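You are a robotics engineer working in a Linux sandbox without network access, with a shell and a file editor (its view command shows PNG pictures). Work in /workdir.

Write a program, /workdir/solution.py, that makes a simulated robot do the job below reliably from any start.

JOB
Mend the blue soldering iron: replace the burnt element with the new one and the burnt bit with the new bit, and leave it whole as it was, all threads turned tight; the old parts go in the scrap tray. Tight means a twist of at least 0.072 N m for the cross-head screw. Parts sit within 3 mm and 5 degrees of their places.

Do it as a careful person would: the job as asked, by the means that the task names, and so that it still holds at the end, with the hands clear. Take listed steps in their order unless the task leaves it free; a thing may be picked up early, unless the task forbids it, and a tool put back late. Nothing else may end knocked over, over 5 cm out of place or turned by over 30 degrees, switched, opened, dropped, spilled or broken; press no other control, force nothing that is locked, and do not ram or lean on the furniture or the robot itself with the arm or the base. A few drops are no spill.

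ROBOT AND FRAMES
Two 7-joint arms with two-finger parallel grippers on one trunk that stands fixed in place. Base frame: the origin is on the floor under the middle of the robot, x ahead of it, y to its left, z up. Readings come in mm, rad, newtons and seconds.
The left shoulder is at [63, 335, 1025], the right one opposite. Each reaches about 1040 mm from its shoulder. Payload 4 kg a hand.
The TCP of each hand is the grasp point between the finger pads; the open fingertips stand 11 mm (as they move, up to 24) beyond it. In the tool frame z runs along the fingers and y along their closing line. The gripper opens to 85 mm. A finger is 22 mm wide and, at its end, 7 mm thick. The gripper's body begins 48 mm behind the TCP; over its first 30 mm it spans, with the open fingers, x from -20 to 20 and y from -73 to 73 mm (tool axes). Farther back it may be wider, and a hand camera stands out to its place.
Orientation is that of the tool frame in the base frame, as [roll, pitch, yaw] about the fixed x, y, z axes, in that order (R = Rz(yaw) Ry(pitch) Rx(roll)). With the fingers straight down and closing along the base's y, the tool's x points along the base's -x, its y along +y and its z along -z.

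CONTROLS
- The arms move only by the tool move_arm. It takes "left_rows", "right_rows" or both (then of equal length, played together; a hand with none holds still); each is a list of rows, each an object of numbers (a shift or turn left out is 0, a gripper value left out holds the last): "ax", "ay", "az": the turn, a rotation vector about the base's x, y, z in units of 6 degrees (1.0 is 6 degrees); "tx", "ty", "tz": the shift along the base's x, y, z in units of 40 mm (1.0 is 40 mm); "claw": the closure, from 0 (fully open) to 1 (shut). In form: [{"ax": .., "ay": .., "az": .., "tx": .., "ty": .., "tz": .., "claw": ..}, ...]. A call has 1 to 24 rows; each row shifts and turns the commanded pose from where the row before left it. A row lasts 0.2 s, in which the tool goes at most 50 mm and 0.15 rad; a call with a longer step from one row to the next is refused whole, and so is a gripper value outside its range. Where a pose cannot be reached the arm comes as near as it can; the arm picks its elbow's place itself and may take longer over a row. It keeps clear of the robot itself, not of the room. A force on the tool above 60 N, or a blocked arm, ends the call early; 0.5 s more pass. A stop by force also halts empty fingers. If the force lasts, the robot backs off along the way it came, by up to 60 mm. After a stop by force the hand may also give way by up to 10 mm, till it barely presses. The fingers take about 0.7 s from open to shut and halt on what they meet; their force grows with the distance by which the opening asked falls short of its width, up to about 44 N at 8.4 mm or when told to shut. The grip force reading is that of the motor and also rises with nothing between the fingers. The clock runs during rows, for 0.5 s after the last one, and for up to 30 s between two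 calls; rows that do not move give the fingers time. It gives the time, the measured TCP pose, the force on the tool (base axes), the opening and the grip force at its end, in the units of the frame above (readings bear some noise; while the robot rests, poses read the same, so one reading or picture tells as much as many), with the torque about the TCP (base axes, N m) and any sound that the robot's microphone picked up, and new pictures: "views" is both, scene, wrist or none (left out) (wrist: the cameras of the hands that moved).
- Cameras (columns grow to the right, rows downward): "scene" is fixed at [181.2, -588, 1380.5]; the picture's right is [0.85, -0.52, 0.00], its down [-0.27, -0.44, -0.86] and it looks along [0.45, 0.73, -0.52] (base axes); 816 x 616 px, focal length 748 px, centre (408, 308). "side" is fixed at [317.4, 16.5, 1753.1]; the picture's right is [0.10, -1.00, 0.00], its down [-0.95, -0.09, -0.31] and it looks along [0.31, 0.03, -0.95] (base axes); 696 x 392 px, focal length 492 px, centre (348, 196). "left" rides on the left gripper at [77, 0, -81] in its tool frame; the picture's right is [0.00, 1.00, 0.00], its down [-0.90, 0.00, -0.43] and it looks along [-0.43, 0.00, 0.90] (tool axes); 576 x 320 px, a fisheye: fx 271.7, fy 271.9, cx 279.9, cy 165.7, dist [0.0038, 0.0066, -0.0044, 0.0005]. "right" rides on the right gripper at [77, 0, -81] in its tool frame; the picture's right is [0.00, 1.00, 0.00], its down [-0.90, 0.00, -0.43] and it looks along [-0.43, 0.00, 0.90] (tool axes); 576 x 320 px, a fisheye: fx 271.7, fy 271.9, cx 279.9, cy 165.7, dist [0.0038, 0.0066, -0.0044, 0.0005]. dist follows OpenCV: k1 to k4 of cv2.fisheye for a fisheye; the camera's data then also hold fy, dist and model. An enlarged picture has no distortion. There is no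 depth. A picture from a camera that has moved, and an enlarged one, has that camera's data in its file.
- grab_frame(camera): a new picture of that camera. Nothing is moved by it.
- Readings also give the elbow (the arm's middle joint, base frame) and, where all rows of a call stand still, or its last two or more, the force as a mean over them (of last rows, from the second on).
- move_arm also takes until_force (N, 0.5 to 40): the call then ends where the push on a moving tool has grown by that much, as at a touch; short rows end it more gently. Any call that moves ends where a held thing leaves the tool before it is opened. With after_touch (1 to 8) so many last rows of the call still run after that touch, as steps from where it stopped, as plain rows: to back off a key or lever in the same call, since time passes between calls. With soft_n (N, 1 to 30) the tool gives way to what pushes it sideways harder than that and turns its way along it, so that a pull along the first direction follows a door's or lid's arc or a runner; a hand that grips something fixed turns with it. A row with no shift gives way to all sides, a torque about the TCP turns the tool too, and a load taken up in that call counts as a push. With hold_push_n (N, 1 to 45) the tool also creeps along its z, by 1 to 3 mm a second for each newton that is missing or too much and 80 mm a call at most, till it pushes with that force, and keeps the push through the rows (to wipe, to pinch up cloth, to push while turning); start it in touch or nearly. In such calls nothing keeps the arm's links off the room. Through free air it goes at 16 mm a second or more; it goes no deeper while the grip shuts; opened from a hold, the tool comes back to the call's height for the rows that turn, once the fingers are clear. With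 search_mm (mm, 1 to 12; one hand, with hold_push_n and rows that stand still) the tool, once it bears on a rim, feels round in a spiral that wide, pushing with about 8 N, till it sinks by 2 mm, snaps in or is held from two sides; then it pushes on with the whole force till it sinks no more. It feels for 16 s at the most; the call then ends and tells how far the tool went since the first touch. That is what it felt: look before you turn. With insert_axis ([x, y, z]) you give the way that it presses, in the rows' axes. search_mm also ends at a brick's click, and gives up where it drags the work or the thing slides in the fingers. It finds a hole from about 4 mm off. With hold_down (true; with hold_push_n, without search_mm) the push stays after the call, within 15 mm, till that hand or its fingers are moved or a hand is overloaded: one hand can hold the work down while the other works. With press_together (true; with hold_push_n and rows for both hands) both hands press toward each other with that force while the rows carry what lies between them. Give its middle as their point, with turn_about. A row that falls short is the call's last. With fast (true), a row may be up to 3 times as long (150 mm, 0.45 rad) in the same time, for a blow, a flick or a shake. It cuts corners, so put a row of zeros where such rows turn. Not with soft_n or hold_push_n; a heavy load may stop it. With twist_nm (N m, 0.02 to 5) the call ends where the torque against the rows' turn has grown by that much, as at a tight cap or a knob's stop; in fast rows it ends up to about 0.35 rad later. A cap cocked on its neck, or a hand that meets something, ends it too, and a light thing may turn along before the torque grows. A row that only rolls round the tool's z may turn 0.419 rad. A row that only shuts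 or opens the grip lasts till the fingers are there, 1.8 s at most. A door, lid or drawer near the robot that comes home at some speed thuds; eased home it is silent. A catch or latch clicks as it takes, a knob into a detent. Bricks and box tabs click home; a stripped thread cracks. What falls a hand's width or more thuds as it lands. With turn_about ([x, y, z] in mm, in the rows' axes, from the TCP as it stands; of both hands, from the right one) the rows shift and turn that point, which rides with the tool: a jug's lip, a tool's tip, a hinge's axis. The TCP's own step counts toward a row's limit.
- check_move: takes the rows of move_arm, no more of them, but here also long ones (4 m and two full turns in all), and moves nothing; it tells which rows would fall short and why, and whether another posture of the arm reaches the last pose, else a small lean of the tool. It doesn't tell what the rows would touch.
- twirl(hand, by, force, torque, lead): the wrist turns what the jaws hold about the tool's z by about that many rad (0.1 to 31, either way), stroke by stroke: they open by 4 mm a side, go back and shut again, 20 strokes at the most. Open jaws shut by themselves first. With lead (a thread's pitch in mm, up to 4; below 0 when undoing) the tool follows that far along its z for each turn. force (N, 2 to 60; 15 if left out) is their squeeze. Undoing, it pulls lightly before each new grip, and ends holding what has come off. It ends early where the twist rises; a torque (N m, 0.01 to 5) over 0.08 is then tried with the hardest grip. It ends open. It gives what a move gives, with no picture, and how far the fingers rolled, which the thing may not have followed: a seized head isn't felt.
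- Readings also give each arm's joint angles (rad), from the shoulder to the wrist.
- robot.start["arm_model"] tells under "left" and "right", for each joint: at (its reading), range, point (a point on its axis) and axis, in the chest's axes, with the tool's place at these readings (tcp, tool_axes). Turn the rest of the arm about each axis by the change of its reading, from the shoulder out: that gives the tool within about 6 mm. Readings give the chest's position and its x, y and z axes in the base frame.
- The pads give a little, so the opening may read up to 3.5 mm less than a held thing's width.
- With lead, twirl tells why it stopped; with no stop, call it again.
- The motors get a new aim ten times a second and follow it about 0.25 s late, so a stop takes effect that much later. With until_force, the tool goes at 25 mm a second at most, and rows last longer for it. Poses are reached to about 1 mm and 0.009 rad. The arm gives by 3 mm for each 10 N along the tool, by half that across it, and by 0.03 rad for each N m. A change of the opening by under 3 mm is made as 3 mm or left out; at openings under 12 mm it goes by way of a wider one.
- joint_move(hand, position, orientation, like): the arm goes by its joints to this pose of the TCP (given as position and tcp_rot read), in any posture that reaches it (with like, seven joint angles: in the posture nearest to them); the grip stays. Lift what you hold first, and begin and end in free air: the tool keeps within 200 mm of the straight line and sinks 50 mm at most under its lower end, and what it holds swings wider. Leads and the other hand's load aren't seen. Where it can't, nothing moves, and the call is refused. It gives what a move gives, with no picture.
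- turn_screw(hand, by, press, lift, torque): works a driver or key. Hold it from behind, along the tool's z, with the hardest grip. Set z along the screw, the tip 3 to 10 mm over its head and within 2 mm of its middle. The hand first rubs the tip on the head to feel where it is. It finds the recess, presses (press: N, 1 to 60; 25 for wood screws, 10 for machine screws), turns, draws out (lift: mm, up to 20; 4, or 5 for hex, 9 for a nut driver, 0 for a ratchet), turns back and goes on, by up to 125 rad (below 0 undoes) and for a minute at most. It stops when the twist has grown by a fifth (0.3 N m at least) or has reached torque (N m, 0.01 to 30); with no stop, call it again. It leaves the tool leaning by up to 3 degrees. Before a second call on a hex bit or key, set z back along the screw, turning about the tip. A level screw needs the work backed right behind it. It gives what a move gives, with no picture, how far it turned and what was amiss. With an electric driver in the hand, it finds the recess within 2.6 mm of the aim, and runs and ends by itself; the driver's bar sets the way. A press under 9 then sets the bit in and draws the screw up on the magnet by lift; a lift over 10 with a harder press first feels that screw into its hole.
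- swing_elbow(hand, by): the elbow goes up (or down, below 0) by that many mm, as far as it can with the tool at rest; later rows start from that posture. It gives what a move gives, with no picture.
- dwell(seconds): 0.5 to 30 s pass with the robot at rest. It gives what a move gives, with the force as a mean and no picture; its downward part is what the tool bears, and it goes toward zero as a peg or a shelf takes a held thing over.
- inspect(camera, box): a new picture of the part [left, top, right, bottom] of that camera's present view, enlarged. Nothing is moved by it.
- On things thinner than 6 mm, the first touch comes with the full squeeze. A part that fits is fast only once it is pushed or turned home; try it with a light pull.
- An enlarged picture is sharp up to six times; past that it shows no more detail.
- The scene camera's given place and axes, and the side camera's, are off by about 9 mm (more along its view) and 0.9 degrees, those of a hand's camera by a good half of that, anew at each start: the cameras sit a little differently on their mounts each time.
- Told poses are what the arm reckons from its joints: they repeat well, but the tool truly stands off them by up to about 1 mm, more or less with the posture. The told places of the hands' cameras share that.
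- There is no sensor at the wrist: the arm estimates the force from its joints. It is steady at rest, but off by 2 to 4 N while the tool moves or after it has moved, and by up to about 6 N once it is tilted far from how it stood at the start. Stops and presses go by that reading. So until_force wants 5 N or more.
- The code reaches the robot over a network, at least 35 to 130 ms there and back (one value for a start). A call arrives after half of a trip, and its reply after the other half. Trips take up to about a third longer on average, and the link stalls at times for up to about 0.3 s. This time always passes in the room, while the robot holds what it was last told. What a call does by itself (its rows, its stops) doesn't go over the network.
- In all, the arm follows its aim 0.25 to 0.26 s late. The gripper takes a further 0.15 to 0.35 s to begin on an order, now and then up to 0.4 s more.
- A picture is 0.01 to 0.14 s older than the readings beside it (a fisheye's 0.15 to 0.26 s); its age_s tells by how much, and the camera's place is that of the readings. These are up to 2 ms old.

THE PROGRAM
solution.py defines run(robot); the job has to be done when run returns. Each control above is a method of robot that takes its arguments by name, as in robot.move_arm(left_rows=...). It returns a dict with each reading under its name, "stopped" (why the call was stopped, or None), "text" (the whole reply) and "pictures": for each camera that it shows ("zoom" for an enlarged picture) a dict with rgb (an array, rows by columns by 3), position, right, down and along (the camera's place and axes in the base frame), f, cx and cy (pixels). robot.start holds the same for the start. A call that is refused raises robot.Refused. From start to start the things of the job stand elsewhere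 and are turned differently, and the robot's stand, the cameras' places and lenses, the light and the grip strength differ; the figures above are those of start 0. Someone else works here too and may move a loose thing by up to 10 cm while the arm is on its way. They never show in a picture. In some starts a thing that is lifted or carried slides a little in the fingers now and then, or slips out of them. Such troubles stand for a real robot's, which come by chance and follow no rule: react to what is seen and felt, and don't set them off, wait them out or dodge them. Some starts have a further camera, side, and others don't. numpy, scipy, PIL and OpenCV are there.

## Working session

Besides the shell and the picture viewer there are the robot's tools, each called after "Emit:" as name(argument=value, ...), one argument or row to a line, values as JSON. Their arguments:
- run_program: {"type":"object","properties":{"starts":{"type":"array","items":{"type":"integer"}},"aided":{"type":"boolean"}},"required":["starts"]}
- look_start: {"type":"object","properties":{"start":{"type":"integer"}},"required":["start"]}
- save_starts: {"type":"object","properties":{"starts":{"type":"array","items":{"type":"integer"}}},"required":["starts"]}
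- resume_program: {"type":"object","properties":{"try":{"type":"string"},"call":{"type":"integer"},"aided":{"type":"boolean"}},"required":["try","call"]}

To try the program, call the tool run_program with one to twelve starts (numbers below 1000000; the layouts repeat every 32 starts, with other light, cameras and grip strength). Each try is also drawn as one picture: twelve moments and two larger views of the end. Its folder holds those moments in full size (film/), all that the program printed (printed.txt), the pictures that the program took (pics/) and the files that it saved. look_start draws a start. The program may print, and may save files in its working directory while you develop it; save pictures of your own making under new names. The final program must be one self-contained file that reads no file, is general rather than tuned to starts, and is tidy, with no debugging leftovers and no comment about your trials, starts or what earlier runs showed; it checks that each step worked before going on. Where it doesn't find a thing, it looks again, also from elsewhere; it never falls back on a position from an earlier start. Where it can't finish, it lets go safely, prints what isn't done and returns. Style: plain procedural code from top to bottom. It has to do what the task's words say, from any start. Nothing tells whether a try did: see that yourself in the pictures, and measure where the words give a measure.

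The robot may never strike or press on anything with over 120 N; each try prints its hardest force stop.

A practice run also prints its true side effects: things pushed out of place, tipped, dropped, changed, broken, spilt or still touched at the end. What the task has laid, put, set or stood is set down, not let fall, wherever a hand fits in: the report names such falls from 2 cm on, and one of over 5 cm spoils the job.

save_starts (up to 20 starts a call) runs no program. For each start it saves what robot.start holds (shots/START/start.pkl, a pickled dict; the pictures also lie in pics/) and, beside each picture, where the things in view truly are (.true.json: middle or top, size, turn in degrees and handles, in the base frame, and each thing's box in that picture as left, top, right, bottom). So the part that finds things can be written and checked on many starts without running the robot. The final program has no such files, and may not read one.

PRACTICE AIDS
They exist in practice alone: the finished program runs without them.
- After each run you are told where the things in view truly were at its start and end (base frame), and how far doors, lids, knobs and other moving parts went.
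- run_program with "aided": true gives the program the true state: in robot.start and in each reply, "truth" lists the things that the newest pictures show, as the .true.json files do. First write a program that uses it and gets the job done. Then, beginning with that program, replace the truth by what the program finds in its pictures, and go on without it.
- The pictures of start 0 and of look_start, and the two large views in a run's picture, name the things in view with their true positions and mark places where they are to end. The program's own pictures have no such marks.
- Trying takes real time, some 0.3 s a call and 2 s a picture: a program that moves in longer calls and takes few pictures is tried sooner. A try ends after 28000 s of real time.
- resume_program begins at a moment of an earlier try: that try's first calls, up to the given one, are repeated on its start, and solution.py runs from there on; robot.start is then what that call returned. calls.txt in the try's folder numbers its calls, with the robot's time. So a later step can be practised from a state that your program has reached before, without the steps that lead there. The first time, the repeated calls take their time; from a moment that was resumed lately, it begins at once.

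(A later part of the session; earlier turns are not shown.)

Emit:
run_program(
  starts=[7,13,18,26],
  aided=true,
)

```text
start 7: the program ran to its end; ended at 2386 s after 1003 calls; force stops 0; side effects: none; picture: runs/033_start7/film.png
truly, at the start (base frame, mm): new element middle [518.0, 376.0, 789.0], turned -45.0 degrees; new bit middle [530.0, 257.0, 777.0], turned -117.0 degrees; cross-head screw middle [636.0, 89.0, 882.0], turned -90.0 degrees; cross-head screw middle [603.0, 70.0, 882.0], turned -90.0 degrees; burnt element middle [625.0, 70.0, 918.0], turned -90.0 degrees; burnt bit middle [625.0, 70.0, 977.0], turned -90.0 degrees; iron scrap top [652.0, -319.0, 744.0], turned -98.0 degrees
truly, at the end (base frame, mm): new element middle [512.0, 124.0, 760.0], turned 150.0 degrees; new bit middle [530.0, 257.0, 777.0], turned -114.0 degrees; cross-head screw middle [772.0, -58.0, 761.0], turned 64.0 degrees; cross-head screw middle [641.0, 167.0, 744.0], turned -14.0 degrees; cross-head screw middle [498.0, -6.0, 750.0], turned 24.0 degrees; burnt element middle [657.0, -306.0, 764.0], turned 123.0 degrees; burnt bit middle [647.0, -351.0, 748.0], turned -97.0 degrees; iron scrap top [652.0, -319.0, 744.0], turned -98.0 degrees; spares block middle [548.0, 298.0, 751.0], turned -115.0 degrees

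start 13: the program ran to its end; ended at 1940 s after 877 calls; force stops 0; side effects: none; picture: runs/033_start13/film.png
truly, at the start (base frame, mm): new element middle [450.0, 312.0, 789.0], turned -77.0 degrees; new bit middle [652.0, 305.0, 777.0], turned -95.0 degrees; cross-head screw middle [586.0, 139.0, 882.0], turned -90.0 degrees; cross-head screw middle [553.0, 120.0, 882.0], turned -90.0 degrees; burnt element middle [575.0, 120.0, 918.0], turned -90.0 degrees; burnt bit middle [575.0, 120.0, 977.0], turned -90.0 degrees; iron scrap top [702.0, -274.0, 744.0], turned -80.0 degrees
truly, at the end (base frame, mm): new element middle [450.0, 312.0, 789.0], turned -77.0 degrees; new bit middle [652.0, 305.0, 777.0], turned -95.0 degrees; cross-head screw middle [660.0, 146.0, 744.0], turned 122.0 degrees; cross-head screw middle [553.0, 120.0, 887.0], turned 131.0 degrees; burnt element middle [575.0, 120.0, 918.0], turned -90.0 degrees; burnt bit middle [697.0, -243.0, 748.0], turned 101.0 degrees; iron scrap top [702.0, -275.0, 744.0], turned -80.0 degrees

start 18: the program ran to its end; ended at 2983 s after 1337 calls; force stops 0; side effects: none; picture: runs/033_start18/film.png
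truly, at the start (base frame, mm): new element middle [546.0, 307.0, 760.0], turned -113.0 degrees; new bit middle [622.0, 177.0, 777.0], turned -105.0 degrees; cross-head screw middle [586.0, 1.0, 882.0], turned -90.0 degrees; cross-head screw middle [553.0, 20.0, 882.0], turned -90.0 degrees; burnt element middle [575.0, 20.0, 918.0], turned -90.0 degrees; burnt bit middle [575.0, 20.0, 977.0], turned -90.0 degrees; iron scrap top [652.0, -376.0, 744.0], turned -96.0 degrees; spares block middle [634.0, 221.0, 751.0], turned -105.0 degrees
truly, at the end (base frame, mm): new element middle [576.0, 20.0, 918.0], turned 30.0 degrees; new bit middle [576.0, 20.0, 977.0], turned -40.0 degrees; cross-head screw middle [692.0, -184.0, 750.0], turned 66.0 degrees; cross-head screw middle [586.0, 39.0, 887.0], turned 2.0 degrees; cross-head screw middle [553.0, 20.0, 887.0], turned -45.0 degrees; burnt element middle [653.0, -362.0, 764.0], turned 125.0 degrees; burnt bit middle [651.0, -405.0, 748.0], turned 84.0 degrees; iron scrap top [653.0, -376.0, 744.0], turned -96.0 degrees; cross screwdriver middle [464.0, -198.0, 755.0], turned 121.0 degrees

start 26: the program ran to its end; ended at 2269 s after 1063 calls; force stops 0; side effects: none; picture: runs/033_start26/film.png
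truly, at the start (base frame, mm): new element middle [462.0, 78.0, 789.0], turned -134.0 degrees; new bit middle [667.0, 168.0, 777.0], turned -53.0 degrees; cross-head screw middle [586.0, -11.0, 882.0], turned -90.0 degrees; cross-head screw middle [553.0, -30.0, 882.0], turned -90.0 degrees; burnt element middle [575.0, -30.0, 918.0], turned -90.0 degrees; burnt bit middle [575.0, -30.0, 977.0], turned -90.0 degrees; iron scrap top [675.0, -365.0, 744.0], turned -109.0 degrees; cross screwdriver middle [470.0, -128.0, 755.0], turned 60.0 degrees
truly, at the end (base frame, mm): new element middle [575.0, -30.0, 918.0], turned -150.0 degrees; new bit middle [576.0, -29.0, 977.0], turned -69.0 degrees; cross-head screw middle [586.0, -49.0, 887.0], turned 74.0 degrees; cross-head screw middle [809.0, -66.0, 744.0], turned -113.0 degrees; cross-head screw middle [671.0, -136.0, 744.0], turned -176.0 degrees; burnt element middle [671.0, -378.0, 764.0], turned -148.0 degrees; burnt bit middle [682.0, -336.0, 748.0], turned -108.0 degrees; iron scrap top [675.0, -366.0, 744.0], turned -109.0 degrees
```

```bash
cd /workdir; for s in 7 13 18 26; do echo "######## $s"; grep "=== \|FORCED\|HUNTED\|Trouble\|GAVE\|left the tool\|Error\|TIME UP" runs/033_start$s/log.txt | cut -c1-260; done
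```

```text
######## 7
=== step 0 finding the things call 0 t 0.0 real 0
=== step 1 scrapping the burnt bit call 73 t 186.3 real 203
FORCED DROP (1, 'way') old bit [ 576.25   35.3  1050.24]
HUNTED old bit <[576.7  34.7 739.8] z[-0.  0.  1.]> [([577.0, 35.0, 771.0], 0, 178.0)]
=== step 2 undoing the screws call 134 t 317.5 real 323
FORCED DROP (2, 'way') driver [500.16  29.7  959.42]
HUNTED driver <[689.1 -80.9 759.6] z[-0.78 -0.62 -0.07]> [([610.0, -145.0, 748.0], 173, -142.0)]
=== step 3 taking out the first screw call 545 t 1151.4 real 1244
FORCED DROP (3, 'way') first screw [497.33  -5.1  911.02]
HUNTED first screw <[497.2  -5.7 759.1] z[ 0.  0. -1.]> [([636.0, 89.0, 887.0], 0, -24.0), ([498.0, -6.0, 750.0], 0, 24.0)]
=== step 4 taking out the second screw call 572 t 1207.9 real 1291
=== step 5 taking out the third screw call 597 t 1250.6 real 1334
FORCED DROP (5, 'way') third screw [ 618.46  115.53 1004.43]
HUNTED third screw <[642.6 176.4 744.6] z[-0.21 -0.98  0.  ]> [([641.0, 167.0, 744.0], 89, -14.0), ([498.0, -6.0, 750.0], 0, 24.0)]
=== step 6 scrapping the burnt element call 635 t 1321.8 real 1391
FORCED DROP (6, 'way') old element [646.17 -40.65 920.88]
HUNTED old element <[706.5 -90.4 770.9] z[ 0.63 -0.78  0.07]> [([738.0, -128.0, 771.0], 90, 38.0)]
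=== step 7 fitting the new element call 772 t 1679.9 real 1713
FORCED DROP (7, 'way') new element [658.66 324.23 852.85]
HUNTED new element <[536.4 557.3 773.1] z[-0.23 -0.93 -0.29]> [([525.0, 510.0, 760.0], 104, 176.0)]
TIME UP
HUNTED new element <[544.3 159.  771.1] z[-0.67 -0.7  -0.23]> [([512.0, 124.0, 760.0], 103, 150.0)]
GAVE UP
=== END call 1003 t 2386.3 real 2409
######## 13
=== step 0 finding the things call 0 t 0.0 real 0
=== step 1 scrapping the burnt bit call 80 t 207.5 real 223
FORCED DROP (1, 'way') old bit [ 574.43   18.84 1026.62]
HUNTED old bit <[ 713.5 -158.9  743.3] z[ 0.8  -0.6   0.03]> [([738.0, -177.0, 744.0], 90, 52.0)]
=== step 2 undoing the screws call 155 t 367.1 real 357
   STOP 288 move_arm stopped in row 19 (left hand): the held thing left the tool
HUNTED driver <[537.8 298.3 754.3] z[-0.56 -0.83 -0.02]> [([477.0, 216.0, 755.0], 65, -127.0)]
Trouble in undoing the screws: the second screw or the driver's tip is not seen
   STOP 599 joint_move stopped (left hand): the held thing left the tool
HUNTED driver <[409.9  51.4 758.2] z[ 0.14 -0.99 -0.05]> [([428.0, -50.0, 751.0], 115, -79.0)]
Trouble in undoing the screws: the second screw or the driver's tip is not seen
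Trouble in undoing the screws: the second screw or the driver's tip is not seen
Trouble in undoing the screws: the second screw or the driver's tip is not seen
GAVE UP
=== END call 871 t 1940.0 real 1833
######## 18
=== step 0 finding the things call 0 t 0.0 real 0
=== step 1 scrapping the burnt bit call 74 t 187.1 real 270
=== step 2 undoing the screws call 97 t 233.2 real 320
FORCED DROP (2, 'way') driver [450.78  30.79 960.05]
HUNTED driver <[476.3  30.4 756.1] z[-0.08 -1.   -0.04]> [([469.0, -74.0, 755.0], 0, -93.0)]
=== step 3 taking out the first screw call 511 t 1080.9 real 1249
=== step 4 taking out the second screw call 553 t 1161.1 real 1327
FORCED DROP (4, 'way') second screw [ 693.21 -184.12  776.65]
HUNTED second screw <[ 693.  -185.3  758.4] z[ 0.  0. -1.]> [([692.0, -184.0, 750.0], 0, 66.0), ([696.0, -88.0, 761.0], 0, -57.0)]
=== step 5 taking out the third screw call 658 t 1402.9 real 1498
FORCED DROP (5, 'way') third screw [551.05  77.3  983.22]
HUNTED third screw <[520.5 119.4 743.9] z[-0.5   0.87  0.  ]> [([692.0, -184.0, 750.0], 0, 66.0), ([515.0, 128.0, 744.0], 89, 30.0), ([696.0, -88.0, 761.0], 0, -57.0)]
=== step 6 scrapping the burnt element call 696 t 1480.3 real 1556
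FORCED DROP (6, 'route') old element [ 704.72 -367.75  881.89]
HUNTED old element <[ 748.1 -341.7  776.5] z[-0.96  0.1  -0.27]> [([700.0, -337.0, 765.0], 105, -140.0)]
HUNTED old element <[ 580.7 -162.8  770.8] z[-0.68  0.69 -0.24]> [([547.0, -129.0, 760.0], 103, 85.0)]
=== step 7 fitting the new element call 891 t 2018.5 real 2056
FORCED DROP (7, 'way') new element [594.74 296.96 897.62]
HUNTED new element <[544.1 320.4 742.3] z[-0.41 -0.02  0.91]> [([524.0, 319.0, 787.0], 25, -13.0)]
=== step 8 putting in the third screw call 979 t 2233.7 real 2239
FORCED DROP (8, 'way') third screw [520.26 119.59 819.03]
HUNTED third screw <[519.8 118.4 743.9] z[ 0.41 -0.91  0.  ]> [([692.0, -184.0, 750.0], 0, 66.0), ([523.0, 110.0, 744.0], 89, 22.0), ([696.0, -88.0, 761.0], 0, -57.0)]
HUNTED third screw <[480.7 269.6 743.9] z[-0. -1.  0.]> [([692.0, -184.0, 750.0], 0, 66.0), ([480.0, 259.0, 744.0], 89, -1.0), ([696.0, -88.0, 761.0], 0, -57.0)]
=== step 9 putting in the second screw call 1136 t 2579.2 real 2502
Trouble in putting in the second screw: the right hand finds no way to get there
Trouble in putting in the second screw: the left hand finds no way to get there
Trouble in putting in the second screw: the left hand finds no way to get there
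Trouble in putting in the second screw: the right hand finds no way to get there
GAVE UP
=== step 10 putting in the first screw call 1140 t 2588.0 real 2511
FORCED DROP (10, 'way') first screw [ 694.42  -86.22 1000.88]
HUNTED first screw <[776.  -36.5 743.9] z[-0.74 -0.67  0.  ]> [([692.0, -184.0, 750.0], 0, 66.0), ([770.0, -43.0, 744.0], 89, 131.0)]
HUNTED first screw <[482.2 194.7 743.9] z[-0. -1.  0.]> [([692.0, -184.0, 750.0], 0, 66.0), ([481.0, 185.0, 744.0], 89, -178.0)]
=== step 11 tightening the screws call 1271 t 2850.8 real 2749
=== step 12 fitting the new bit call 1271 t 2850.8 real 2749
FORCED DROP (12, 'way') new bit [607.17 104.75 899.68]
HUNTED new bit <[607.8 103.6 739.8] z[-0.  0.  1.]> [([607.0, 104.0, 771.0], 0, -41.0)]
=== END call 1336 t 2983.2 real 2884
######## 26
=== step 0 finding the things call 0 t 0.0 real 0
=== step 1 scrapping the burnt bit call 71 t 180.8 real 204
FORCED DROP (1, 'way') old bit [ 523.4   -60.38 1050.9 ]
HUNTED old bit <[498.6 -25.3 744.5] z[-0.82 -0.57 -0.01]> [([473.0, -43.0, 744.0], 90, 124.0)]
   STOP 125 move_arm stopped in row 9 (right hand): the held thing left the tool
HUNTED old bit <[501.4 -20.  744.2] z[-0.84 -0.54 -0.01]> [([476.0, -36.0, 744.0], 90, 122.0)]
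=== step 2 undoing the screws call 174 t 390.6 real 389
FORCED DROP (2, 'way') driver [ 372.66 -121.03  831.86]
HUNTED driver <[ 380.5 -288.4  759.2] z[ 0.93  0.37 -0.08]> [([475.0, -251.0, 748.0], 157, 21.0)]
=== step 3 taking out the first screw call 603 t 1283.7 real 1402
FORCED DROP (3, 'way') first screw [ 477.81 -124.1   886.55]
HUNTED first screw <[ 670.6 -126.   744.8] z[-0. -1.  0.]> [([586.0, -11.0, 887.0], 0, 63.0), ([671.0, -136.0, 744.0], 90, -175.0)]
=== step 4 taking out the second screw call 645 t 1375.2 real 1472
=== step 5 taking out the third screw call 670 t 1418.2 real 1511
FORCED DROP (5, 'route') third screw [715.35 -58.38 776.42]
HUNTED third screw <[679.7 -38.1 744.8] z[-0.91  0.41  0.  ]> [([672.0, -35.0, 744.0], 89, 64.0), ([671.0, -136.0, 744.0], 89, -176.0)]
=== step 6 scrapping the burnt element call 714 t 1511.1 real 1587
FORCED DROP (6, 'way') old element [575.56 -30.71 962.75]
=== step 7 fitting the new element call 752 t 1581.8 real 1651
HUNTED new element <[404.4 205.  772.2] z[ 0.41 -0.88 -0.23]> [([424.0, 161.0, 760.0], 104, -155.0)]
FORCED DROP (7, 'way') new element [441.71 185.81 827.18]
HUNTED new element <[435.4 132.4 771.9] z[ 0.47 -0.85 -0.23]> [([458.0, 90.0, 760.0], 104, -161.0)]
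=== step 8 putting in the third screw call 864 t 1862.0 real 1924
FORCED DROP (8, 'way') third screw [ 657.79  -19.38 1022.84]
HUNTED third screw <[816.1 -69.3 744.8] z[-0.91  0.41  0.  ]> [([809.0, -66.0, 744.0], 89, -113.0), ([671.0, -136.0, 744.0], 89, -176.0)]
Trouble in putting in the third screw: the right hand finds no way to get there
Trouble in putting in the third screw: the right hand finds no way to get there
Trouble in putting in the third screw: the left hand finds no way to get there
Trouble in putting in the third screw: the right hand finds no way to get there
GAVE UP
=== step 9 putting in the second screw call 968 t 2082.7 real 2091
=== step 10 putting in the first screw call 1002 t 2149.0 real 2142
Trouble in putting in the first screw: the left hand finds no way to get there
Trouble in putting in the first screw: the right hand finds no way to get there
Trouble in putting in the first screw: the left hand finds no way to get there
Trouble in putting in the first screw: the left hand finds no way to get there
GAVE UP
=== step 11 tightening the screws call 1006 t 2155.7 real 2149
=== step 12 fitting the new bit call 1006 t 2155.7 real 2149
FORCED DROP (12, 'route') new bit [610.41  53.86 898.64]
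HUNTED new bit <[610.8  53.3 741. ] z[-0.  0.  1.]> [([610.0, 53.0, 771.0], 0, -70.0)]
=== END call 1062 t 2268.6 real 2253
```

```bash
cd /workdir && cat lg.sh; grep -n "=== step 2" runs/033_start13/log.txt; awk '/=== step 2/{f=1} f' runs/033_start13/log.txt | grep -v "^ *fit#" | cut -c1-230 | head -120
```

```text
#!/bin/bash
# lg.sh RUN FROMSTEP [TOSTEP] : compact log
awk -v a="=== step $2 " -v b="=== step ${3:-99} " 'index($0,a){p=1} index($0,b){p=0} p' /workdir/runs/$1/log.txt | grep -v "stops so far\|^ *fit#.*\('driver'\]\|\['screw'\]\)\|~~~\|\^^^\|^  File\|^    [a-z]*.*(.*)$\|^Traceback\|^$\|~^" | sed 's/  */ /g' | cut -c1-${W:-170}
45:=== step 2 undoing the screws call 155 t 367.1 real 357
=== step 2 undoing the screws call 155 t 367.1 real 357
>take (driver) c 155 t 367.1
 choose_grip  -> (1.31,right,(90,86,(0,0,13)),None) 
  search#10 driver [158] [ 552. -100.] [110 110] None (<[ 552.9 -189.8  759.3] z[-0.    1.   -0.06]>,0.61)
 confirm (right,driver,0) -> True 
 grip_and_lift  -> True w 27.2 F [-0.5 -0.3 -0.6]
take  -> right 
>pass_driver (right) c 164 t 382.6
>drive (first screw,1) c 178 t 416.9
 take_stations  ->  lean 0.0
 watch  -> 0.09 tip [ -2.81   0.7  162.02] grip [-0.63  0.33  1.03]
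 watch  -> -0.01 tip [ -3.26   0.7  163.1 ] grip [-1.67  0.33  2.11]
 watch  -> 0.09 tip [ -3.26   0.17 163.1 ] grip [-1.67  0.17  2.11]
 watch  -> -0.01 tip [ -2.31   0.17 162.59] grip [-1.06  0.17  1.59]
  spun tip-head [ 0.68  0.8  -1.96] F [-0.2 -0.6 11.1] M [ 0.1   0.14 -0.1 ]
 stroke  -> False t 486.2 TRUE [553.0, 120.0, 882.0] [873.0, 892.0] tilt 0 yaw 102.0
 watch  -> 0.49 tip [ -2.42   0.17 162.62] grip [-0.9   0.17  1.62]
  spun tip-head [ 0.94  0.25 -1.88] F [0.2 0.1 9.2] M [-0.06  0.12 -0.04]
 stroke  -> False t 503.4 TRUE [553.0, 120.0, 883.0] [873.0, 892.0] tilt 0 yaw 12.0
 watch  -> 1.09 tip [ -1.96   0.17 162.35] grip [-0.91  0.17  1.35]
  spun tip-head [ 0.69  1.22 -1.72] F [ 1.  -0.6  8.1] M [ 0.25  0.26 -0.16]
 stroke  -> False t 520.0 TRUE [553.0, 120.0, 884.0] [874.0, 893.0] tilt 0 yaw -79.0
 watch  -> 1.79 tip [ -1.86   0.17 162.41] grip [-1.11  0.17  1.42]
  spun tip-head [ 0.84  0.83 -2.08] F [ 1.8 -2.1  8.1] M [ 0.44  0.25 -0.13]
 stroke  -> False t 536.4 TRUE [553.0, 120.0, 884.0] [875.0, 894.0] tilt 0 yaw -170.0
 watch  -> 2.39 tip [ -2.14   0.17 162.28] grip [-1.17  0.17  1.28]
  spun tip-head [ 0.59 -0.24 -1.94] F [ 0.3 -1.   7.1] M [ 0.18  0.03 -0.19]
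 stroke  -> False t 552.8 TRUE [553.0, 120.0, 885.0] [875.0, 894.0] tilt 0 yaw 100.0
 watch  -> 2.89 tip [ -1.51   0.17 162.38] grip [-1.04  0.17  1.38]
  spun tip-head [ 1.01  0.17 -1.95] F [ 0.4 -1.5  9.3] M [ 0.3   0.06 -0.1 ]
 stroke  -> False t 571.0 TRUE [553.0, 120.0, 885.0] [876.0, 895.0] tilt 0 yaw 9.0
 watch  -> 3.59 tip [ -1.35   0.17 162.28] grip [-0.9   0.17  1.28]
  spun tip-head [ 1.29  1.02 -2.05] F [-1.8  1.3  7. ] M [-0.05  0.07 -0.24]
 stroke  -> False t 587.4 TRUE [553.0, 120.0, 886.0] [876.0, 895.0] tilt 0 yaw -82.0
 watch  -> 4.19 tip [ -1.04   0.17 162.45] grip [-0.91  0.17  1.45]
  spun tip-head [ 0.89  1.02 -2.12] F [ 1.  -1.2  5.4] M [ 0.18  0.11 -0.06]
 stroke  -> False t 603.0 TRUE [553.0, 120.0, 887.0] [877.0, 896.0] tilt 0 yaw -172.0
 watch  -> 4.69 tip [ -1.65   0.17 158.09] grip [-1.04  0.17 -2.91]
  spun tip-head [ 0.82  0.32 -2.66] F [-0.5 -0.7  6.9] M [ 0.07 -0.14 -0.02]
 stroke  -> False t 619.5 TRUE [553.0, 120.0, 887.0] [877.0, 896.0] tilt 0 yaw 34.0
 watch  -> 4.89 tip [ -1.52   0.17 157.71] grip [-1.06  0.17 -3.29]
  spun tip-head [ 1.19  0.65 -3.48] F [2.4 0.1 6.4] M [ 0.04  0.29 -0.36]
 stroke  -> False t 637.2 TRUE [553.0, 120.0, 887.0] [877.0, 896.0] tilt 0 yaw 37.0
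 watch  -> 5.00 tip [ -1.13   0.17 157.24] grip [ 2.46  0.17 -3.72]
   STOP 288 move_arm stopped in row 19 (left hand): the held thing left the tool
>hunt (driver,[ 555.8   122.72 1093.1 ]) c 289 t 646.3
 revisit 80 300 2926
 search#11 driver [302, 304] [552. -51.] [47. 84.] None (None,0)
 revisit 57 313 2151
 search#12 driver [321, 326] [ 554. -114.] [ 44. 130.] None (<[ 510.  -248.5  751.6] z[0.98 0.21 0.01]>,0.29)
 revisit 53 333 2
 revisit 75 347 2476
 search#13 driver [302, 304] [555. -31.] [29. 63.] None (None,0)
 revisit 46 359 473
 search#14 driver [302, 304] [552. -26.] [27. 58.] None (None,0)
   TEXT joint_move ['heard: thud, thud']
 revisit 40 364 7212
 search#15 driver [368, 370] [489. 219.] [ 87. 111.] None (<[537.8 298.3 754.3] z[-0.56 -0.83 -0.02]>,0.66)
HUNTED driver <[537.8 298.3 754.3] z[-0.56 -0.83 -0.02]> [([477.0, 216.0, 755.0], 65, -127.0)]
>take (driver) c 372 t 846.5
 choose_grip  -> (2.41,right,(90,86,(0,0,13)),None) 
  search#16 driver [380] [487. 222.] [110 110] None (<[536.5 299.  760.3] z[-0.55 -0.83 -0.06]>,0.62)
 confirm (right,driver,0) -> True 
 grip_and_lift  -> True w 27.5 F [-0.9 -1.2 -1.2]
take  -> right 
>pass_driver (right) c 385 t 873.1
>drive (first screw,1) c 403 t 907.9
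 take_stations  ->  lean 0.0
 watch  -> 4.90 tip [ -1.04   0.48 161.46] grip [-0.34 -0.2   0.46]
 watch  -> 4.89 tip [ -1.7    0.48 161.9 ] grip [-0.7 -0.2  0.9]
 watch  -> 4.89 tip [ -1.7   -0.13 161.9 ] grip [-0.7  -0.29  0.9 ]
 watch  -> 5.00 tip [ -0.71  -0.13 162.02] grip [-0.46 -0.29  1.02]
  spun tip-head [ 1.15  0.41 -2.77] F [ 1.4 -0.3  7.2] M [ 0.32  0.23 -0.09]
 stroke  -> False t 976.6 TRUE [553.0, 120.0, 887.0] [877.0, 896.0] tilt 0 yaw -139.0
 watch  -> 4.99 tip [ -0.63  -0.13 162.  ] grip [-0.51 -0.29  1.  ]
  spun tip-head [ 0.67  1.36 -2.83] F [-0.1 -0.2  6.4] M [ 0.13 -0.08 -0.13]
 stroke  -> False t 993.0 TRUE [553.0, 120.0, 887.0] [877.0, 896.0] tilt 0 yaw 131.0
 watch  -> 5.10 tip [ -1.26  -0.13 161.92] grip [-0.58 -0.29  0.92]
drive  -> True 
>drive (second screw,1) c 442 t 996.4
 take_stations  ->  lean 0.0
 watch  -> 0.60 tip [ -1.71  -0.13 161.54] grip [-1.18 -0.29  0.54]
 watch  -> 0.70 tip [ -1.03  -0.13 161.85] grip [ 0.46 -0.29  0.86]
 watch  -> 0.60 tip [ -1.03  -0.09 161.85] grip [ 0.46 -0.35  0.86]
 watch  -> 0.70 tip [ -2.18  -0.09 161.36] grip [-1.13 -0.35  0.36]
  spun tip-head [-0.04  2.37 -3.07] F [1.5 0.2 5.4] M [ 0.3   0.33 -0.05]
 stroke  -> False t 1056.8 TRUE [586.0, 101.0, 882.0] [873.0, 892.0] tilt 0 yaw 112.0
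 watch  -> 1.00 tip [ -3.31  -0.1  160.91] grip [-1.41 -0.35 -0.08]
  spun tip-head [ 0.08  1.1  -2.41] F [-1.5  0.2  6.8] M [ 0.01  0.13 -0.08]
 stroke  -> False t 1073.1 TRUE [586.0, 101.0, 883.0] [874.0, 893.0] tilt 0 yaw 22.0
 watch  -> 1.70 tip [ -3.17  -0.1  160.93] grip [-1.5  -0.35 -0.06]
  spun tip-head [ 0.29  2.3  -2.63] F [-0.8  1.4  7.2] M [-0.01 -0.11 -0.12]
 stroke  -> False t 1089.5 TRUE [586.0, 101.0, 884.0] [874.0, 893.0] tilt 0 yaw -68.0
 watch  -> 2.10 tip [ -3.26  -0.1  160.58] grip [-1.35 -0.35 -0.41]
  spun tip-head [ 0.47  2.15 -2.1 ] F [0.1 0.3 5.5] M [ 0.18  0.08 -0.16]
 stroke  -> False t 1106.9 TRUE [586.0, 101.0, 884.0] [875.0, 894.0] tilt 0 yaw -159.0
 watch  -> 3.00 tip [ -3.83  -0.1  160.44] grip [-1.35 -0.35 -0.54]
  spun tip-head [ 0.87  2.39 -2.45] F [0.3 1.5 9.3] M [ 0.01  0.42 -0.09]
 stroke  -> False t 1125.1 TRUE [586.0, 101.0, 885.0] [875.0, 894.0] tilt 0 yaw 111.0
 watch  -> 3.60 tip [ -3.98  -0.1  160.85] grip [-1.23 -0.35 -0.13]
  spun tip-head [ 0.55  0.39 -2.85] F [-0.9  0.4  4.5] M [ 0.16 -0.28 -0.16]
 stroke  -> False t 1141.7 TRUE [586.0, 101.0, 885.0] [876.0, 895.0] tilt 0 yaw 21.0
 watch  -> 4.10 tip [ -2.25  -0.1  160.53] grip [-1.1  -0.35 -0.47]
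  spun tip-head [ 0.44  1.76 -2.44] F [0.6 0.8 5.8] M [ 0.15  0.16 -0.14]
 stroke  -> False t 1158.2 TRUE [586.0, 101.0, 886.0] [877.0, 896.0] tilt 0 yaw -72.0
 watch  -> 4.80 tip [ -3.18  -0.1  160.05] grip [-1.39 -0.35 -0.94]
  spun tip-head [ 0.58  1.37 -2.07] F [ 1.6 -1.3  6.5] M [ 0.25  0.37 -0.22]
 stroke  -> False t 1175.4 TRUE [586.0, 101.0, 887.0] [877.0, 896.0] tilt 0 yaw -163.0
 watch  -> 5.30 tip [ -3.47  -0.1  160.33] grip [-1.72 -0.35 -0.66]
  spun tip-head [ 0.45  0.62 -2.84] F [ 0.7 -1.3  4.9] M [ 0.14  0.23 -0.14]
 stroke  -> False t 1191.9 TRUE [586.0, 101.0, 887.0] [877.0, 896.0] tilt 0 yaw 117.0
 watch  -> 5.60 tip [ -2.54  -0.1  160.06] grip [-1.29 -0.35 -0.94]
  spun tip-head [ 0.94  1.33 -2.76] F [ 2.5 -1.6  4.3] M [0.2  0.57 0.04]
   TEXT move_arm ['heard: thud']
 stroke  -> False t 1209.2 TRUE [553.0, 120.0, 887.0] [877.0, 896.0] tilt 0 yaw 131.0
Traceback (most recent call last):
  File "solution.py", line 1841, in g
    try: return step(*a)
                ~~~~^^^^
  File "solution.py", line 1568, in drive_all
```

```bash
cd /workdir && awk '/=== step 2/{f=1} f' runs/033_start13/log.txt | sed -n '/t 1209.2/,$p' | grep -v "~~~\|\^^^\|^  File\|^    [a-z]*.*(.*)$\|^Traceback\|^$\|~^" | cut -c1-200 | head -130; cat vv.py
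```

```text
 stroke  -> False t 1209.2 TRUE [553.0, 120.0, 887.0] [877.0, 896.0] tilt 0 yaw 131.0
  fit#187 v [550] ['screw'] q 0.03 d [ 0.01 -0.    0.  ] [0.   0.02 0.  ]
  fit#188 v [550] ['screw'] q 0.18 d [ 0.02 -0.01  0.  ] [0.01 0.02 0.  ]
  fit#189 v [550] ['screw'] q 0.09 d [-0. -0. -0.] [-0.01  0.03 -0.  ]
  fit#190 v [550] ['pivot', 'driver'] q 0.56 d [-0.15 -0.   -0.41] [ 0.  -0.2  0. ]
  fit#191 v [550] ['pivot', 'driver'] q 0.56 d [-0.13 -0.   -0.43] [ 0.   -0.21  0.  ]
  fit#192 v [551] ['screw'] q 0.06 d [ 0.01 -0.    0.  ] [-0.    0.03 -0.  ]
  fit#193 v [551] ['screw'] q 0.18 d [ 0.02 -0.    0.  ] [0.   0.02 0.  ]
  fit#194 v [551] ['screw'] q 0.12 d [0.01 0.02 0.  ] [-0.05  0.06 -0.  ]
  fit#195 v [551] ['pivot', 'driver'] q 0.56 d [ 0.05 -0.   -0.04] [ 0.   -0.05  0.  ]
  fit#196 v [551] ['pivot', 'driver'] q 0.57 d [ 0.13 -0.   -0.03] [ 0.   -0.09  0.  ]
  fit#197 v [552] ['screw'] q 0.02 d [-0.01  0.   -0.  ] [-0.01 -0.02  0.  ]
  fit#198 v [552] ['screw'] q 0.17 d [-0.01  0.03  0.  ] [-0.04 -0.02 -0.  ]
  fit#199 v [552] ['screw'] q 0.13 d [-0.03  0.06  0.  ] [-0.11 -0.01  0.  ]
  fit#200 v [552] ['pivot', 'driver'] q 0.53 d [ 0.25 -0.    0.03] [ 0.   -0.13  0.  ]
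  fit#201 v [552] ['pivot', 'driver'] q 0.53 d [ 0.31 -0.    0.03] [ 0.   -0.16  0.  ]
    elif drive(waiting[0], way):
<run_path>.Failed: the second screw or the driver's tip is not seen
Trouble in undoing the screws: the second screw or the driver's tip is not seen
>pass_driver (left) c 552 t 1209.2
 fit#202 v [563] ['pivot', 'driver'] q 0.55 d [ 0.52 -0.14  0.24] [-0.11 -0.3   0.  ]
 fit#203 v [563] ['pivot', 'driver'] q 0.53 d [-0.81 -0.64  1.71] [-0.44  0.78  0.01]
 fit#204 v [565] ['driver'] q 0.70 d [-1.28  0.29 -0.59] [-0.34 -0.22 -0.  ]
>deliver  c 572 t 1261.2
 fit#205 v [575] ['pivot', 'driver'] q 0.69 d [ 0.19  0.09 -0.06] [0.01 0.8  0.29]
 fit#206 v [575] ['pivot', 'driver'] q 0.65 d [-1.62 -0.04  2.76] [-0.01 -2.07  0.22]
   STOP 577 move_arm stopped in row 10 (right hand): TOUCH
>take (driver) c 580 t 1284.7
 choose_grip  -> (0.24,right,(90,86,(0,0,13)),None) 
  fit#207 v [583] ['pivot', 'driver'] q 0.56 d [1.86 2.14 2.  ] [ 1.04 -1.97 -0.  ]
  search#17 driver [583] [553. -98.] [110 110] None (<[ 549.  -190.5  757.7] z[ 0.01  1.   -0.04]>,0.50)
 confirm (right,driver,0) -> True 
 grip_and_lift  -> True w 27.5 F [ 0.1 -0.9 -1.1]
take  -> right 
>pass_driver (right) c 588 t 1296.5
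 fit#208 v [591] ['pivot', 'driver'] q 0.72 d [-0.14 -0.07  0.98] [ 0.01 -1.15 -0.54]
 fit#209 v [591] ['pivot', 'driver'] q 0.76 d [-0.6  -0.04  1.54] [ 0.02 -1.81 -0.57]
 fit#210 v [594] ['driver'] q 0.37 d [ 3.03  0.21 -1.02] [-0.01  0.52  0.  ]
>drive (second screw,1) c 598 t 1320.5
   STOP 599 joint_move stopped (left hand): the held thing left the tool
   TEXT joint_move ['heard: thud']
>hunt (driver,[448.59  85.51 988.7 ]) c 600 t 1323.1
 revisit 80 607 8415
 search#18 driver [612, 618] [421.  27.] [39. 45.] None (<[430.  -46.4 759.5] z[-0.26  0.96 -0.05]>,0.22)
 search#19 driver [623, 625] [551. -51.] [47. 85.] None (None,0)
 revisit 57 634 7546
  JOINT STEP FAILED right [ 1.3   0.82  0.64  1.   -0.08  1.67 -2.12] [ 1.41  1.05 -0.22  1.09  0.79  1.82 -2.55]
  JOINT STEP FAILED right [ 1.36  0.94  0.23  1.04  0.34  1.75 -2.32] [ 1.41  1.05 -0.22  1.09  0.79  1.82 -2.55]
  JOINT STEP FAILED right [ 1.42  0.96 -0.2   1.04  0.78  1.91 -2.46] [ 1.41  1.05 -0.22  1.09  0.79  1.82 -2.55]
  JOINT STEP FAILED right [ 1.42  0.96 -0.2   1.04  0.78  1.91 -2.46] [ 1.44  0.96 -0.16  0.84  0.78  1.98 -2.24]
  JOINT STEP FAILED right [ 1.42  0.96 -0.2   1.04  0.78  1.91 -2.46] [ 1.38  0.92 -0.25  0.94  0.61  1.98 -2.28]
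 search#20 driver [642, 653] [423. -50.] [ 40. 129.] None (<[409.9  51.4 758.2] z[ 0.14 -0.99 -0.05]>,0.71)
HUNTED driver <[409.9  51.4 758.2] z[ 0.14 -0.99 -0.05]> [([428.0, -50.0, 751.0], 115, -79.0)]
>take (driver) c 656 t 1474.4
 choose_grip  -> (1.58,right,(90,86,(0,0,13)),None) 
  fit#211 v [660] ['pivot', 'driver'] q 0.69 d [-1.62 -0.11  1.44] [0.32 0.36 0.  ]
  search#21 driver [660] [423. -40.] [110 110] None (<[410.5  49.9 760.3] z[ 0.13 -0.99 -0.06]>,0.69)
 confirm (right,driver,0) -> True 
 grip_and_lift  -> True w 27.5 F [-0.5 -2.2 -2.2]
take  -> right 
>pass_driver (right) c 666 t 1493.2
 fit#212 v [669] ['pivot', 'driver'] q 0.71 d [-0.07 -0.16 -0.33] [-0.01 -0.02 -0.17]
 fit#213 v [669] ['pivot', 'driver'] q 0.71 d [ 0.01 -0.16 -0.45] [-0.01  0.04 -0.17]
 fit#214 v [675] ['driver'] q 0.44 d [ 1.08 -0.14 -0.67] [ 0.03  0.26 -0.  ]
>drive (second screw,1) c 681 t 1522.3
  JOINT STEP FAILED left [-0.07  0.11 -0.32  2.48  0.94 -0.54 -0.05] [ 0.69 -0.03  0.11  2.4   1.04  0.15 -0.47]
 take_stations  ->  lean 2.5
 fit#215 v [703] ['iron', 'element'] q 0.64 d [ 0.16 -0.1  -1.06] [-0.   -0.    0.31]
 fit#216 v [705] ['iron', 'element'] q 0.79 d [-0.56  1.12  1.58] [-0.   -0.    0.05]
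 fit#217 v [706] ['iron', 'element'] q 0.69 d [ 0.45  0.59 -1.2 ] [-0.   -0.    0.06]
  fit#218 v [707] ['screw'] q 0.07 d [-0.02  0.01 -0.  ] [-0.03 -0.06  0.  ]
  fit#219 v [707] ['screw'] q 0.24 d [ 0.04 -0.03  0.  ] [0.07 0.08 0.  ]
  fit#220 v [707] ['screw'] q 0.07 d [0.02 0.01 0.  ] [-0.    0.06  0.  ]
  fit#221 v [707] ['pivot', 'driver'] q 0.34 d [-0.91  0.    3.7 ] [-0.   -0.62 -0.  ]
  fit#222 v [707] ['pivot', 'driver'] q 0.34 d [-0.85  0.    3.83] [-0.   -0.65 -0.  ]
  fit#223 v [708] ['screw'] q 0.10 d [-0.02 -0.02 -0.  ] [ 0.03 -0.04  0.  ]
  fit#224 v [708] ['screw'] q 0.22 d [ 0.05 -0.03  0.  ] [0.07 0.1  0.  ]
  fit#225 v [708] ['screw'] q 0.07 d [0.03 0.01 0.  ] [ 0.    0.07 -0.  ]
  fit#226 v [708] ['pivot', 'driver'] q 0.34 d [-0.04  0.    0.1 ] [-0.    0.02 -0.  ]
  fit#227 v [708] ['pivot', 'driver'] q 0.34 d [-0.05  0.    0.11] [-0.    0.03 -0.  ]
  fit#228 v [709] ['screw'] q 0.12 d [-0.01  0.   -0.  ] [-0.01 -0.03  0.  ]
  fit#229 v [709] ['screw'] q 0.22 d [ 0.05 -0.02  0.  ] [0.06 0.1  0.  ]
  fit#230 v [709] ['screw'] q 0.04 d [0.03 0.05 0.  ] [-0.04  0.06  0.  ]
  fit#231 v [709] ['pivot', 'driver'] q 0.34 d [0.01 0.   0.01] [-0. -0. -0.]
  fit#232 v [709] ['pivot', 'driver'] q 0.34 d [ 0.02  0.   -0.  ] [-0.   -0.01 -0.  ]
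recent call last):
    elif drive(waiting[0], way):
    iron_seen, stops, undone = aim_driver(name, axes, way), 0, 0
<run_path>.Failed: the second screw or the driver's tip is not seen
Trouble in undoing the screws: the second screw or the driver's tip is not seen
>pass_driver (left) c 709 t 1579.1
 fit#233 v [717] ['pivot', 'driver'] q 0.53 d [-0.89 -0.19 -0.91] [-0.45  0.31  0.  ]
 fit#234 v [717] ['pivot', 'driver'] q 0.56 d [-1.68 -0.41  0.26] [-0.58  0.63  0.01]
 fit#235 v [719] ['driver'] q 0.75 d [-2.52 -0.8  -3.22] [-0.33 -0.34  0.  ]
>deliver  c 727 t 1619.7
 fit#236 v [730] ['pivot', 'driver'] q 0.69 d [ 0.   -0.17 -0.12] [-0.01  0.6   0.13]
 fit#237 v [730] ['pivot', 'driver'] q 0.60 d [-1.59 -0.31  2.25] [-0.02 -1.95  0.08]
   STOP 732 move_arm stopped in row 12 (right hand): TOUCH
>take (driver) c 735 t 1643.2
 choose_grip  -> (0.24,right,(90,86,(0,0,13)),None) 
  fit#238 v [738] ['pivot', 'driver'] q 0.16 d [-0.53  4.43 -0.64] [-0.51  0.13  0.03]
  search#22 driver [738] [551. -96.] [110 110] None (<[ 529.  -186.3  757.4] z[ 0.09  0.99 -0.04]>,0.61)
 confirm (right,driver,0) -> True 
 choose_grip  -> (0.96,right,(90,86,(0,0,13)),None) 
  fit#239 v [741] ['pivot', 'driver'] q 0.64 d [-0.43 -0.26 -0.05] [-0.11  0.14  0.01]
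  search#23 driver [741] [537. -95.] [110 110] None (<[ 529.4 -186.4  758.1] z[ 0.09  0.99 -0.05]>,0.63)
 confirm (right,driver,0) -> True 
 grip_and_lift  -> True w 27.5 F [ 0.3 -1.4 -1.7]
take  -> right 
>pass_driver (right) c 747 t 1659.5
 fit#240 v [750] ['pivot', 'driver'] q 0.74 d [0.59 0.21 0.3 ] [ 0.01  0.   -0.2 ]
 fit#241 v [750] ['pivot', 'driver'] q 0.69 d [-1.5   0.43  3.77] [ 0.02 -3.51  0.  ]
 fit#242 v [753] ['driver'] q 0.39 d [ 1.6  -0.31 -0.39] [0.08 0.29 0.  ]
>drive (second screw,1) c 759 t 1685.0
 take_stations  ->  lean 2.5
 fit#243 v [773] ['iron', 'element'] q 0.52 d [ 0.72  0.13 -0.3 ] [-0.   -0.   -0.19]
 fit#244 v [775] ['iron', 'element'] q 0.76 d [-1.56  0.2   2.49] [-0.   -0.    0.06]
 fit#245 v [776] ['iron', 'element'] q 0.59 d [-0.7   0.78 -1.51] [-0.   -0.    0.08]
  fit#246 v [777] ['screw'] q 0.03 d [-0.    0.01 -0.  ] [-0.01 -0.01  0.  ]
  fit#247 v [777] ['screw'] q 0.24 d [ 0.11 -0.    0.  ] [ 0.01  0.22 -0.  ]
  fit#248 v [777] ['screw'] q 0.07 d [-0.03 -0.01 -0.  ] [ 0.01 -0.05 -0.  ]
  fit#249 v [777] ['pivot', 'driver'] q 0.47 d [-2.39  0.    4.69] [-0.   -1.06 -0.  ]
  fit#250 v [777] ['pivot', 'driver'] q 0.48 d [-2.71  0.    4.8 ] [-0.  -0.9 -0. ]
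  fit#251 v [778] ['screw'] q 0.09 d [-0.03  0.01 -0.  ] [-0.05 -0.09 -0.  ]
  fit#252 v [778] ['screw'] q 0.25 d [0.1 0.  0. ] [0.02 0.21 0.  ]
  fit#253 v [778] ['screw'] q 0.12 d [-0.01  0.01 -0.  ] [ 0.01 -0.   -0.  ]
  fit#254 v [778] ['pivot', 'driver'] q 0.48 d [-0.31  0.    0.08] [-0.    0.15 -0.  ]
  fit#255 v [778] ['pivot', 'driver'] q 0.48 d [-0.37  0.    0.1 ] [-0.    0.18 -0.  ]
  fit#256 v [779] ['screw'] q 0.08 d [-0.02  0.01 -0.  ] [-0.03 -0.06  0.  ]
  fit#257 v [779] ['screw'] q 0.23 d [0.11 0.   0.  ] [0.02 0.21 0.  ]
# vv.py cols width run:n ... : raw views with the believed things drawn
exec(open('/workdir/off.py').read())
ims=[]; cache={}
for a in sys.argv[3:]:
    run,n=a.split(':')
    if run not in cache: cache={run:load(run,False)}
    v={v['n']:v for v in cache[run][0]}[int(n)]
    im=v['rgb'].copy()
    if os.environ.get('DRAW'): im=draw(v,[(kind_of(k),f) for k,f in v['things'].items()],spacing=3)
    ims.append(cv2.putText(im,a[-8:],(5,25),0,.8,(0,255,0),2))
sheet(ims,int(sys.argv[1]),int(sys.argv[2]),'tmp/a.png')
```

```bash
cd /workdir && W=200 ./lg.sh 033_start18 4 5 | head -60; W=200 ./lg.sh 033_start18 9 10 | head -30
```

```text
=== step 4 taking out the second screw call 553 t 1161.1 real 1327
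>take (second screw,(<[ 705.1 -116.3 753.1] z[-0. -0. 1.]>)) c 553 t 1161.1
 choose_grip -> (3.37,right,(74,11.50,(-11.70,0,22.10)),[-0.44 1.42 -0.43 0.96 -0.85 1.31 2.24]) 
 fit#247 v [557] ['iron', 'element'] q 0.72 d [-0.45 0.44 0.98] [ 0. -0. -0.12]
 confirm (right,second screw,0) -> True 
 grip_and_lift -> True w 8.8 F [ 0.9 2.3 -2.1]
take -> right 
>deliver c 563 t 1178.6
FORCED DROP (4, 'way') second screw [ 693.21 -184.12 776.65]
>take (second screw,(<[ 705.1 -116.3 753.1] z[-0. -0. 1.]>)) c 567 t 1187.0
 choose_grip -> (2.87,right,(74,11.50,(-11.70,0,22.10)),[-0.52 1.35 -0.49 1.22 -0.92 1.1 2.36]) 
 fit#249 v [570] ['pivot', 'rack'] q 0.73 d [ 0.58 0.06 -0.15] [ 0. -0. -0.22]
 search#13 rack [570] [ 720. -159.] [110 110] None (<[ 715.5 -144.1 740. ] z[-0. 0. 1.]>,0.73)
 fit#251 v [572] ['pivot', 'rack'] q 0.65 d [ 0.34 0.22 -0.08] [ 0. -0. -0.03]
 search#14 rack [572] [ 721. -159.] [110 110] None (<[ 710.9 -139.3 739.4] z[-0. 0. 1.]>,0.17)
 fit#253 v [574] ['pivot', 'rack'] q 0.61 d [-0.06 0.09 0.21] [ 0. 0. -0.13]
 search#15 rack [574] [ 721. -159.] [110 110] None (<[ 710.1 -139.3 739.4] z[-0. 0. 1.]>,0.27)
 >hunt (second screw,[ 706.06 -116.9 753.14]) c 574 t 1202.0
 revisit 71 584 2058
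 search#16 screw [586, 589] [ 682. -112.] [21. 50.] 584 (<[668.1 -68.3 758.4] z[ 0. 0. -1.]>,0.08)
 search#17 screw [592, 594] [ 719. -141.] [5. 6.] 584 (<[ 718. -153. 765.9] z[-0.41 0.91 0. ]>,-0.14)
 search#18 screw [597, 600] [724. -61.] [10. 17.] 584 (<[722.7 -56.3 758.4] z[ 0. 0. -1.]>,0.25)
 search#19 screw [611, 615] [535. 127.] [6. 5.] 584 (<[535.1 132.1 743.9] z[ 0.59 -0.81 0. ]>,0.18)
 revisit 74 628 929
 search#20 screw [586, 589] [ 695. -113.] [11. 21.] 628 (<[ 699.8 -105.4 765.9] z[-0.87 0.5 0. ]>,0.19)
 search#21 screw [586, 589] [ 676. -115.] [17. 40.] 628 (<[ 696.9 -108.3 765.9] z[-0.67 0.74 0. ]>,0.23)
 search#22 screw [586, 589] [683. -77.] [ 8. 15.] 628 (<[680. -63.3 758.4] z[ 0. 0. -1.]>,0.09)
 search#23 screw [597, 600] [735. -58.] [ 7. 11.] 628 (<[743.9 -51.1 743.9] z[-0.21 -0.98 0. ]>,0.16)
 search#24 screw [634, 638] [605. 111.] [7. 5.] 628 (<[605.4 100.2 743.9] z[-0.74 0.67 0. ]>,0.19)
 revisit 62 644 1707
 search#25 screw [646, 649] [ 709. -113.] [9. 7.] 644 (<[ 711.4 -122.5 765.9] z[0.1 0.99 0. ]>,0.02)
 search#26 screw [652, 655] [ 684. -135.] [23. 67.] 644 (<[ 693. -185.3 758.4] z[ 0. 0. -1.]>,0.57)
HUNTED second screw <[ 693. -185.3 758.4] z[ 0. 0. -1.]> [([692.0, -184.0, 750.0], 0, 66.0), ([696.0, -88.0, 761.0], 0, -57.0)]
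 confirm (right,second screw,0) -> False 
=== step 9 putting in the second screw call 1136 t 2579.2 real 2502
>take (second screw,(<[587.6 2. 878.2] z[-0. 0. 1.]>)) c 1136 t 2579.2
 choose_grip -> (7443.12,right,(90,11.50,(-11,0,21.50)),None) 
 >lay_in_the_open (second screw) c 1136 t 2579.2
 route right 31 cost 20.5 [ 647.75 -230.51 787.96] [-0.83 1.33 -0.91 1.95 0.69 -0.29 0.73]
lution.py", line 1841, in g
<run_path>.NoWay: the right hand finds no way to get there
Trouble in putting in the second screw: the right hand finds no way to get there
>take (second screw,(<[587.6 2. 878.2] z[-0. 0. 1.]>)) c 1137 t 2581.8
 choose_grip -> (7443.42,right,(90,11.50,(-11,0,21.50)),None) 
 >lay_in_the_open (second screw) c 1137 t 2581.8
 route left 25 cost 20.6 [ 629.02 -185.29 787.96] [ 1.32 1.26 0.55 1.26 -2. -0.53 0.91]
olution.py", line 1841, in g
<run_path>.NoWay: the left hand finds no way to get there
Trouble in putting in the second screw: the left hand finds no way to get there
>take (second screw,(<[587.6 2. 878.2] z[-0. 0. 1.]>)) c 1138 t 2584.2
 choose_grip -> (7443.42,right,(90,11.50,(-11,0,21.50)),None) 
 >lay_in_the_open (second screw) c 1138 t 2584.2
 route left 25 cost 20.6 [ 629.02 -185.29 787.96] [ 1.32 1.26 0.55 1.26 -2. -0.53 0.91]
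olution.py", line 1841, in g
<run_path>.NoWay: the left hand finds no way to get there
Trouble in putting in the second screw: the left hand finds no way to get there
>take (second screw,(<[587.6 2. 878.2] z[-0. 0. 1.]>)) c 1139 t 2586.1
 choose_grip -> (7443.42,right,(90,11.50,(-11,0,21.50)),None) 
 >lay_in_the_open (second screw) c 1139 t 2586.1
 route right 31 cost 20.5 [ 647.75 -230.51 787.96] [-0.83 1.33 -0.91 1.95 0.69 -0.29 0.73]
lution.py", line 1841, in g
<run_path>.NoWay: the right hand finds no way to get there
Trouble in putting in the second screw: the right hand finds no way to get there
GAVE UP
```

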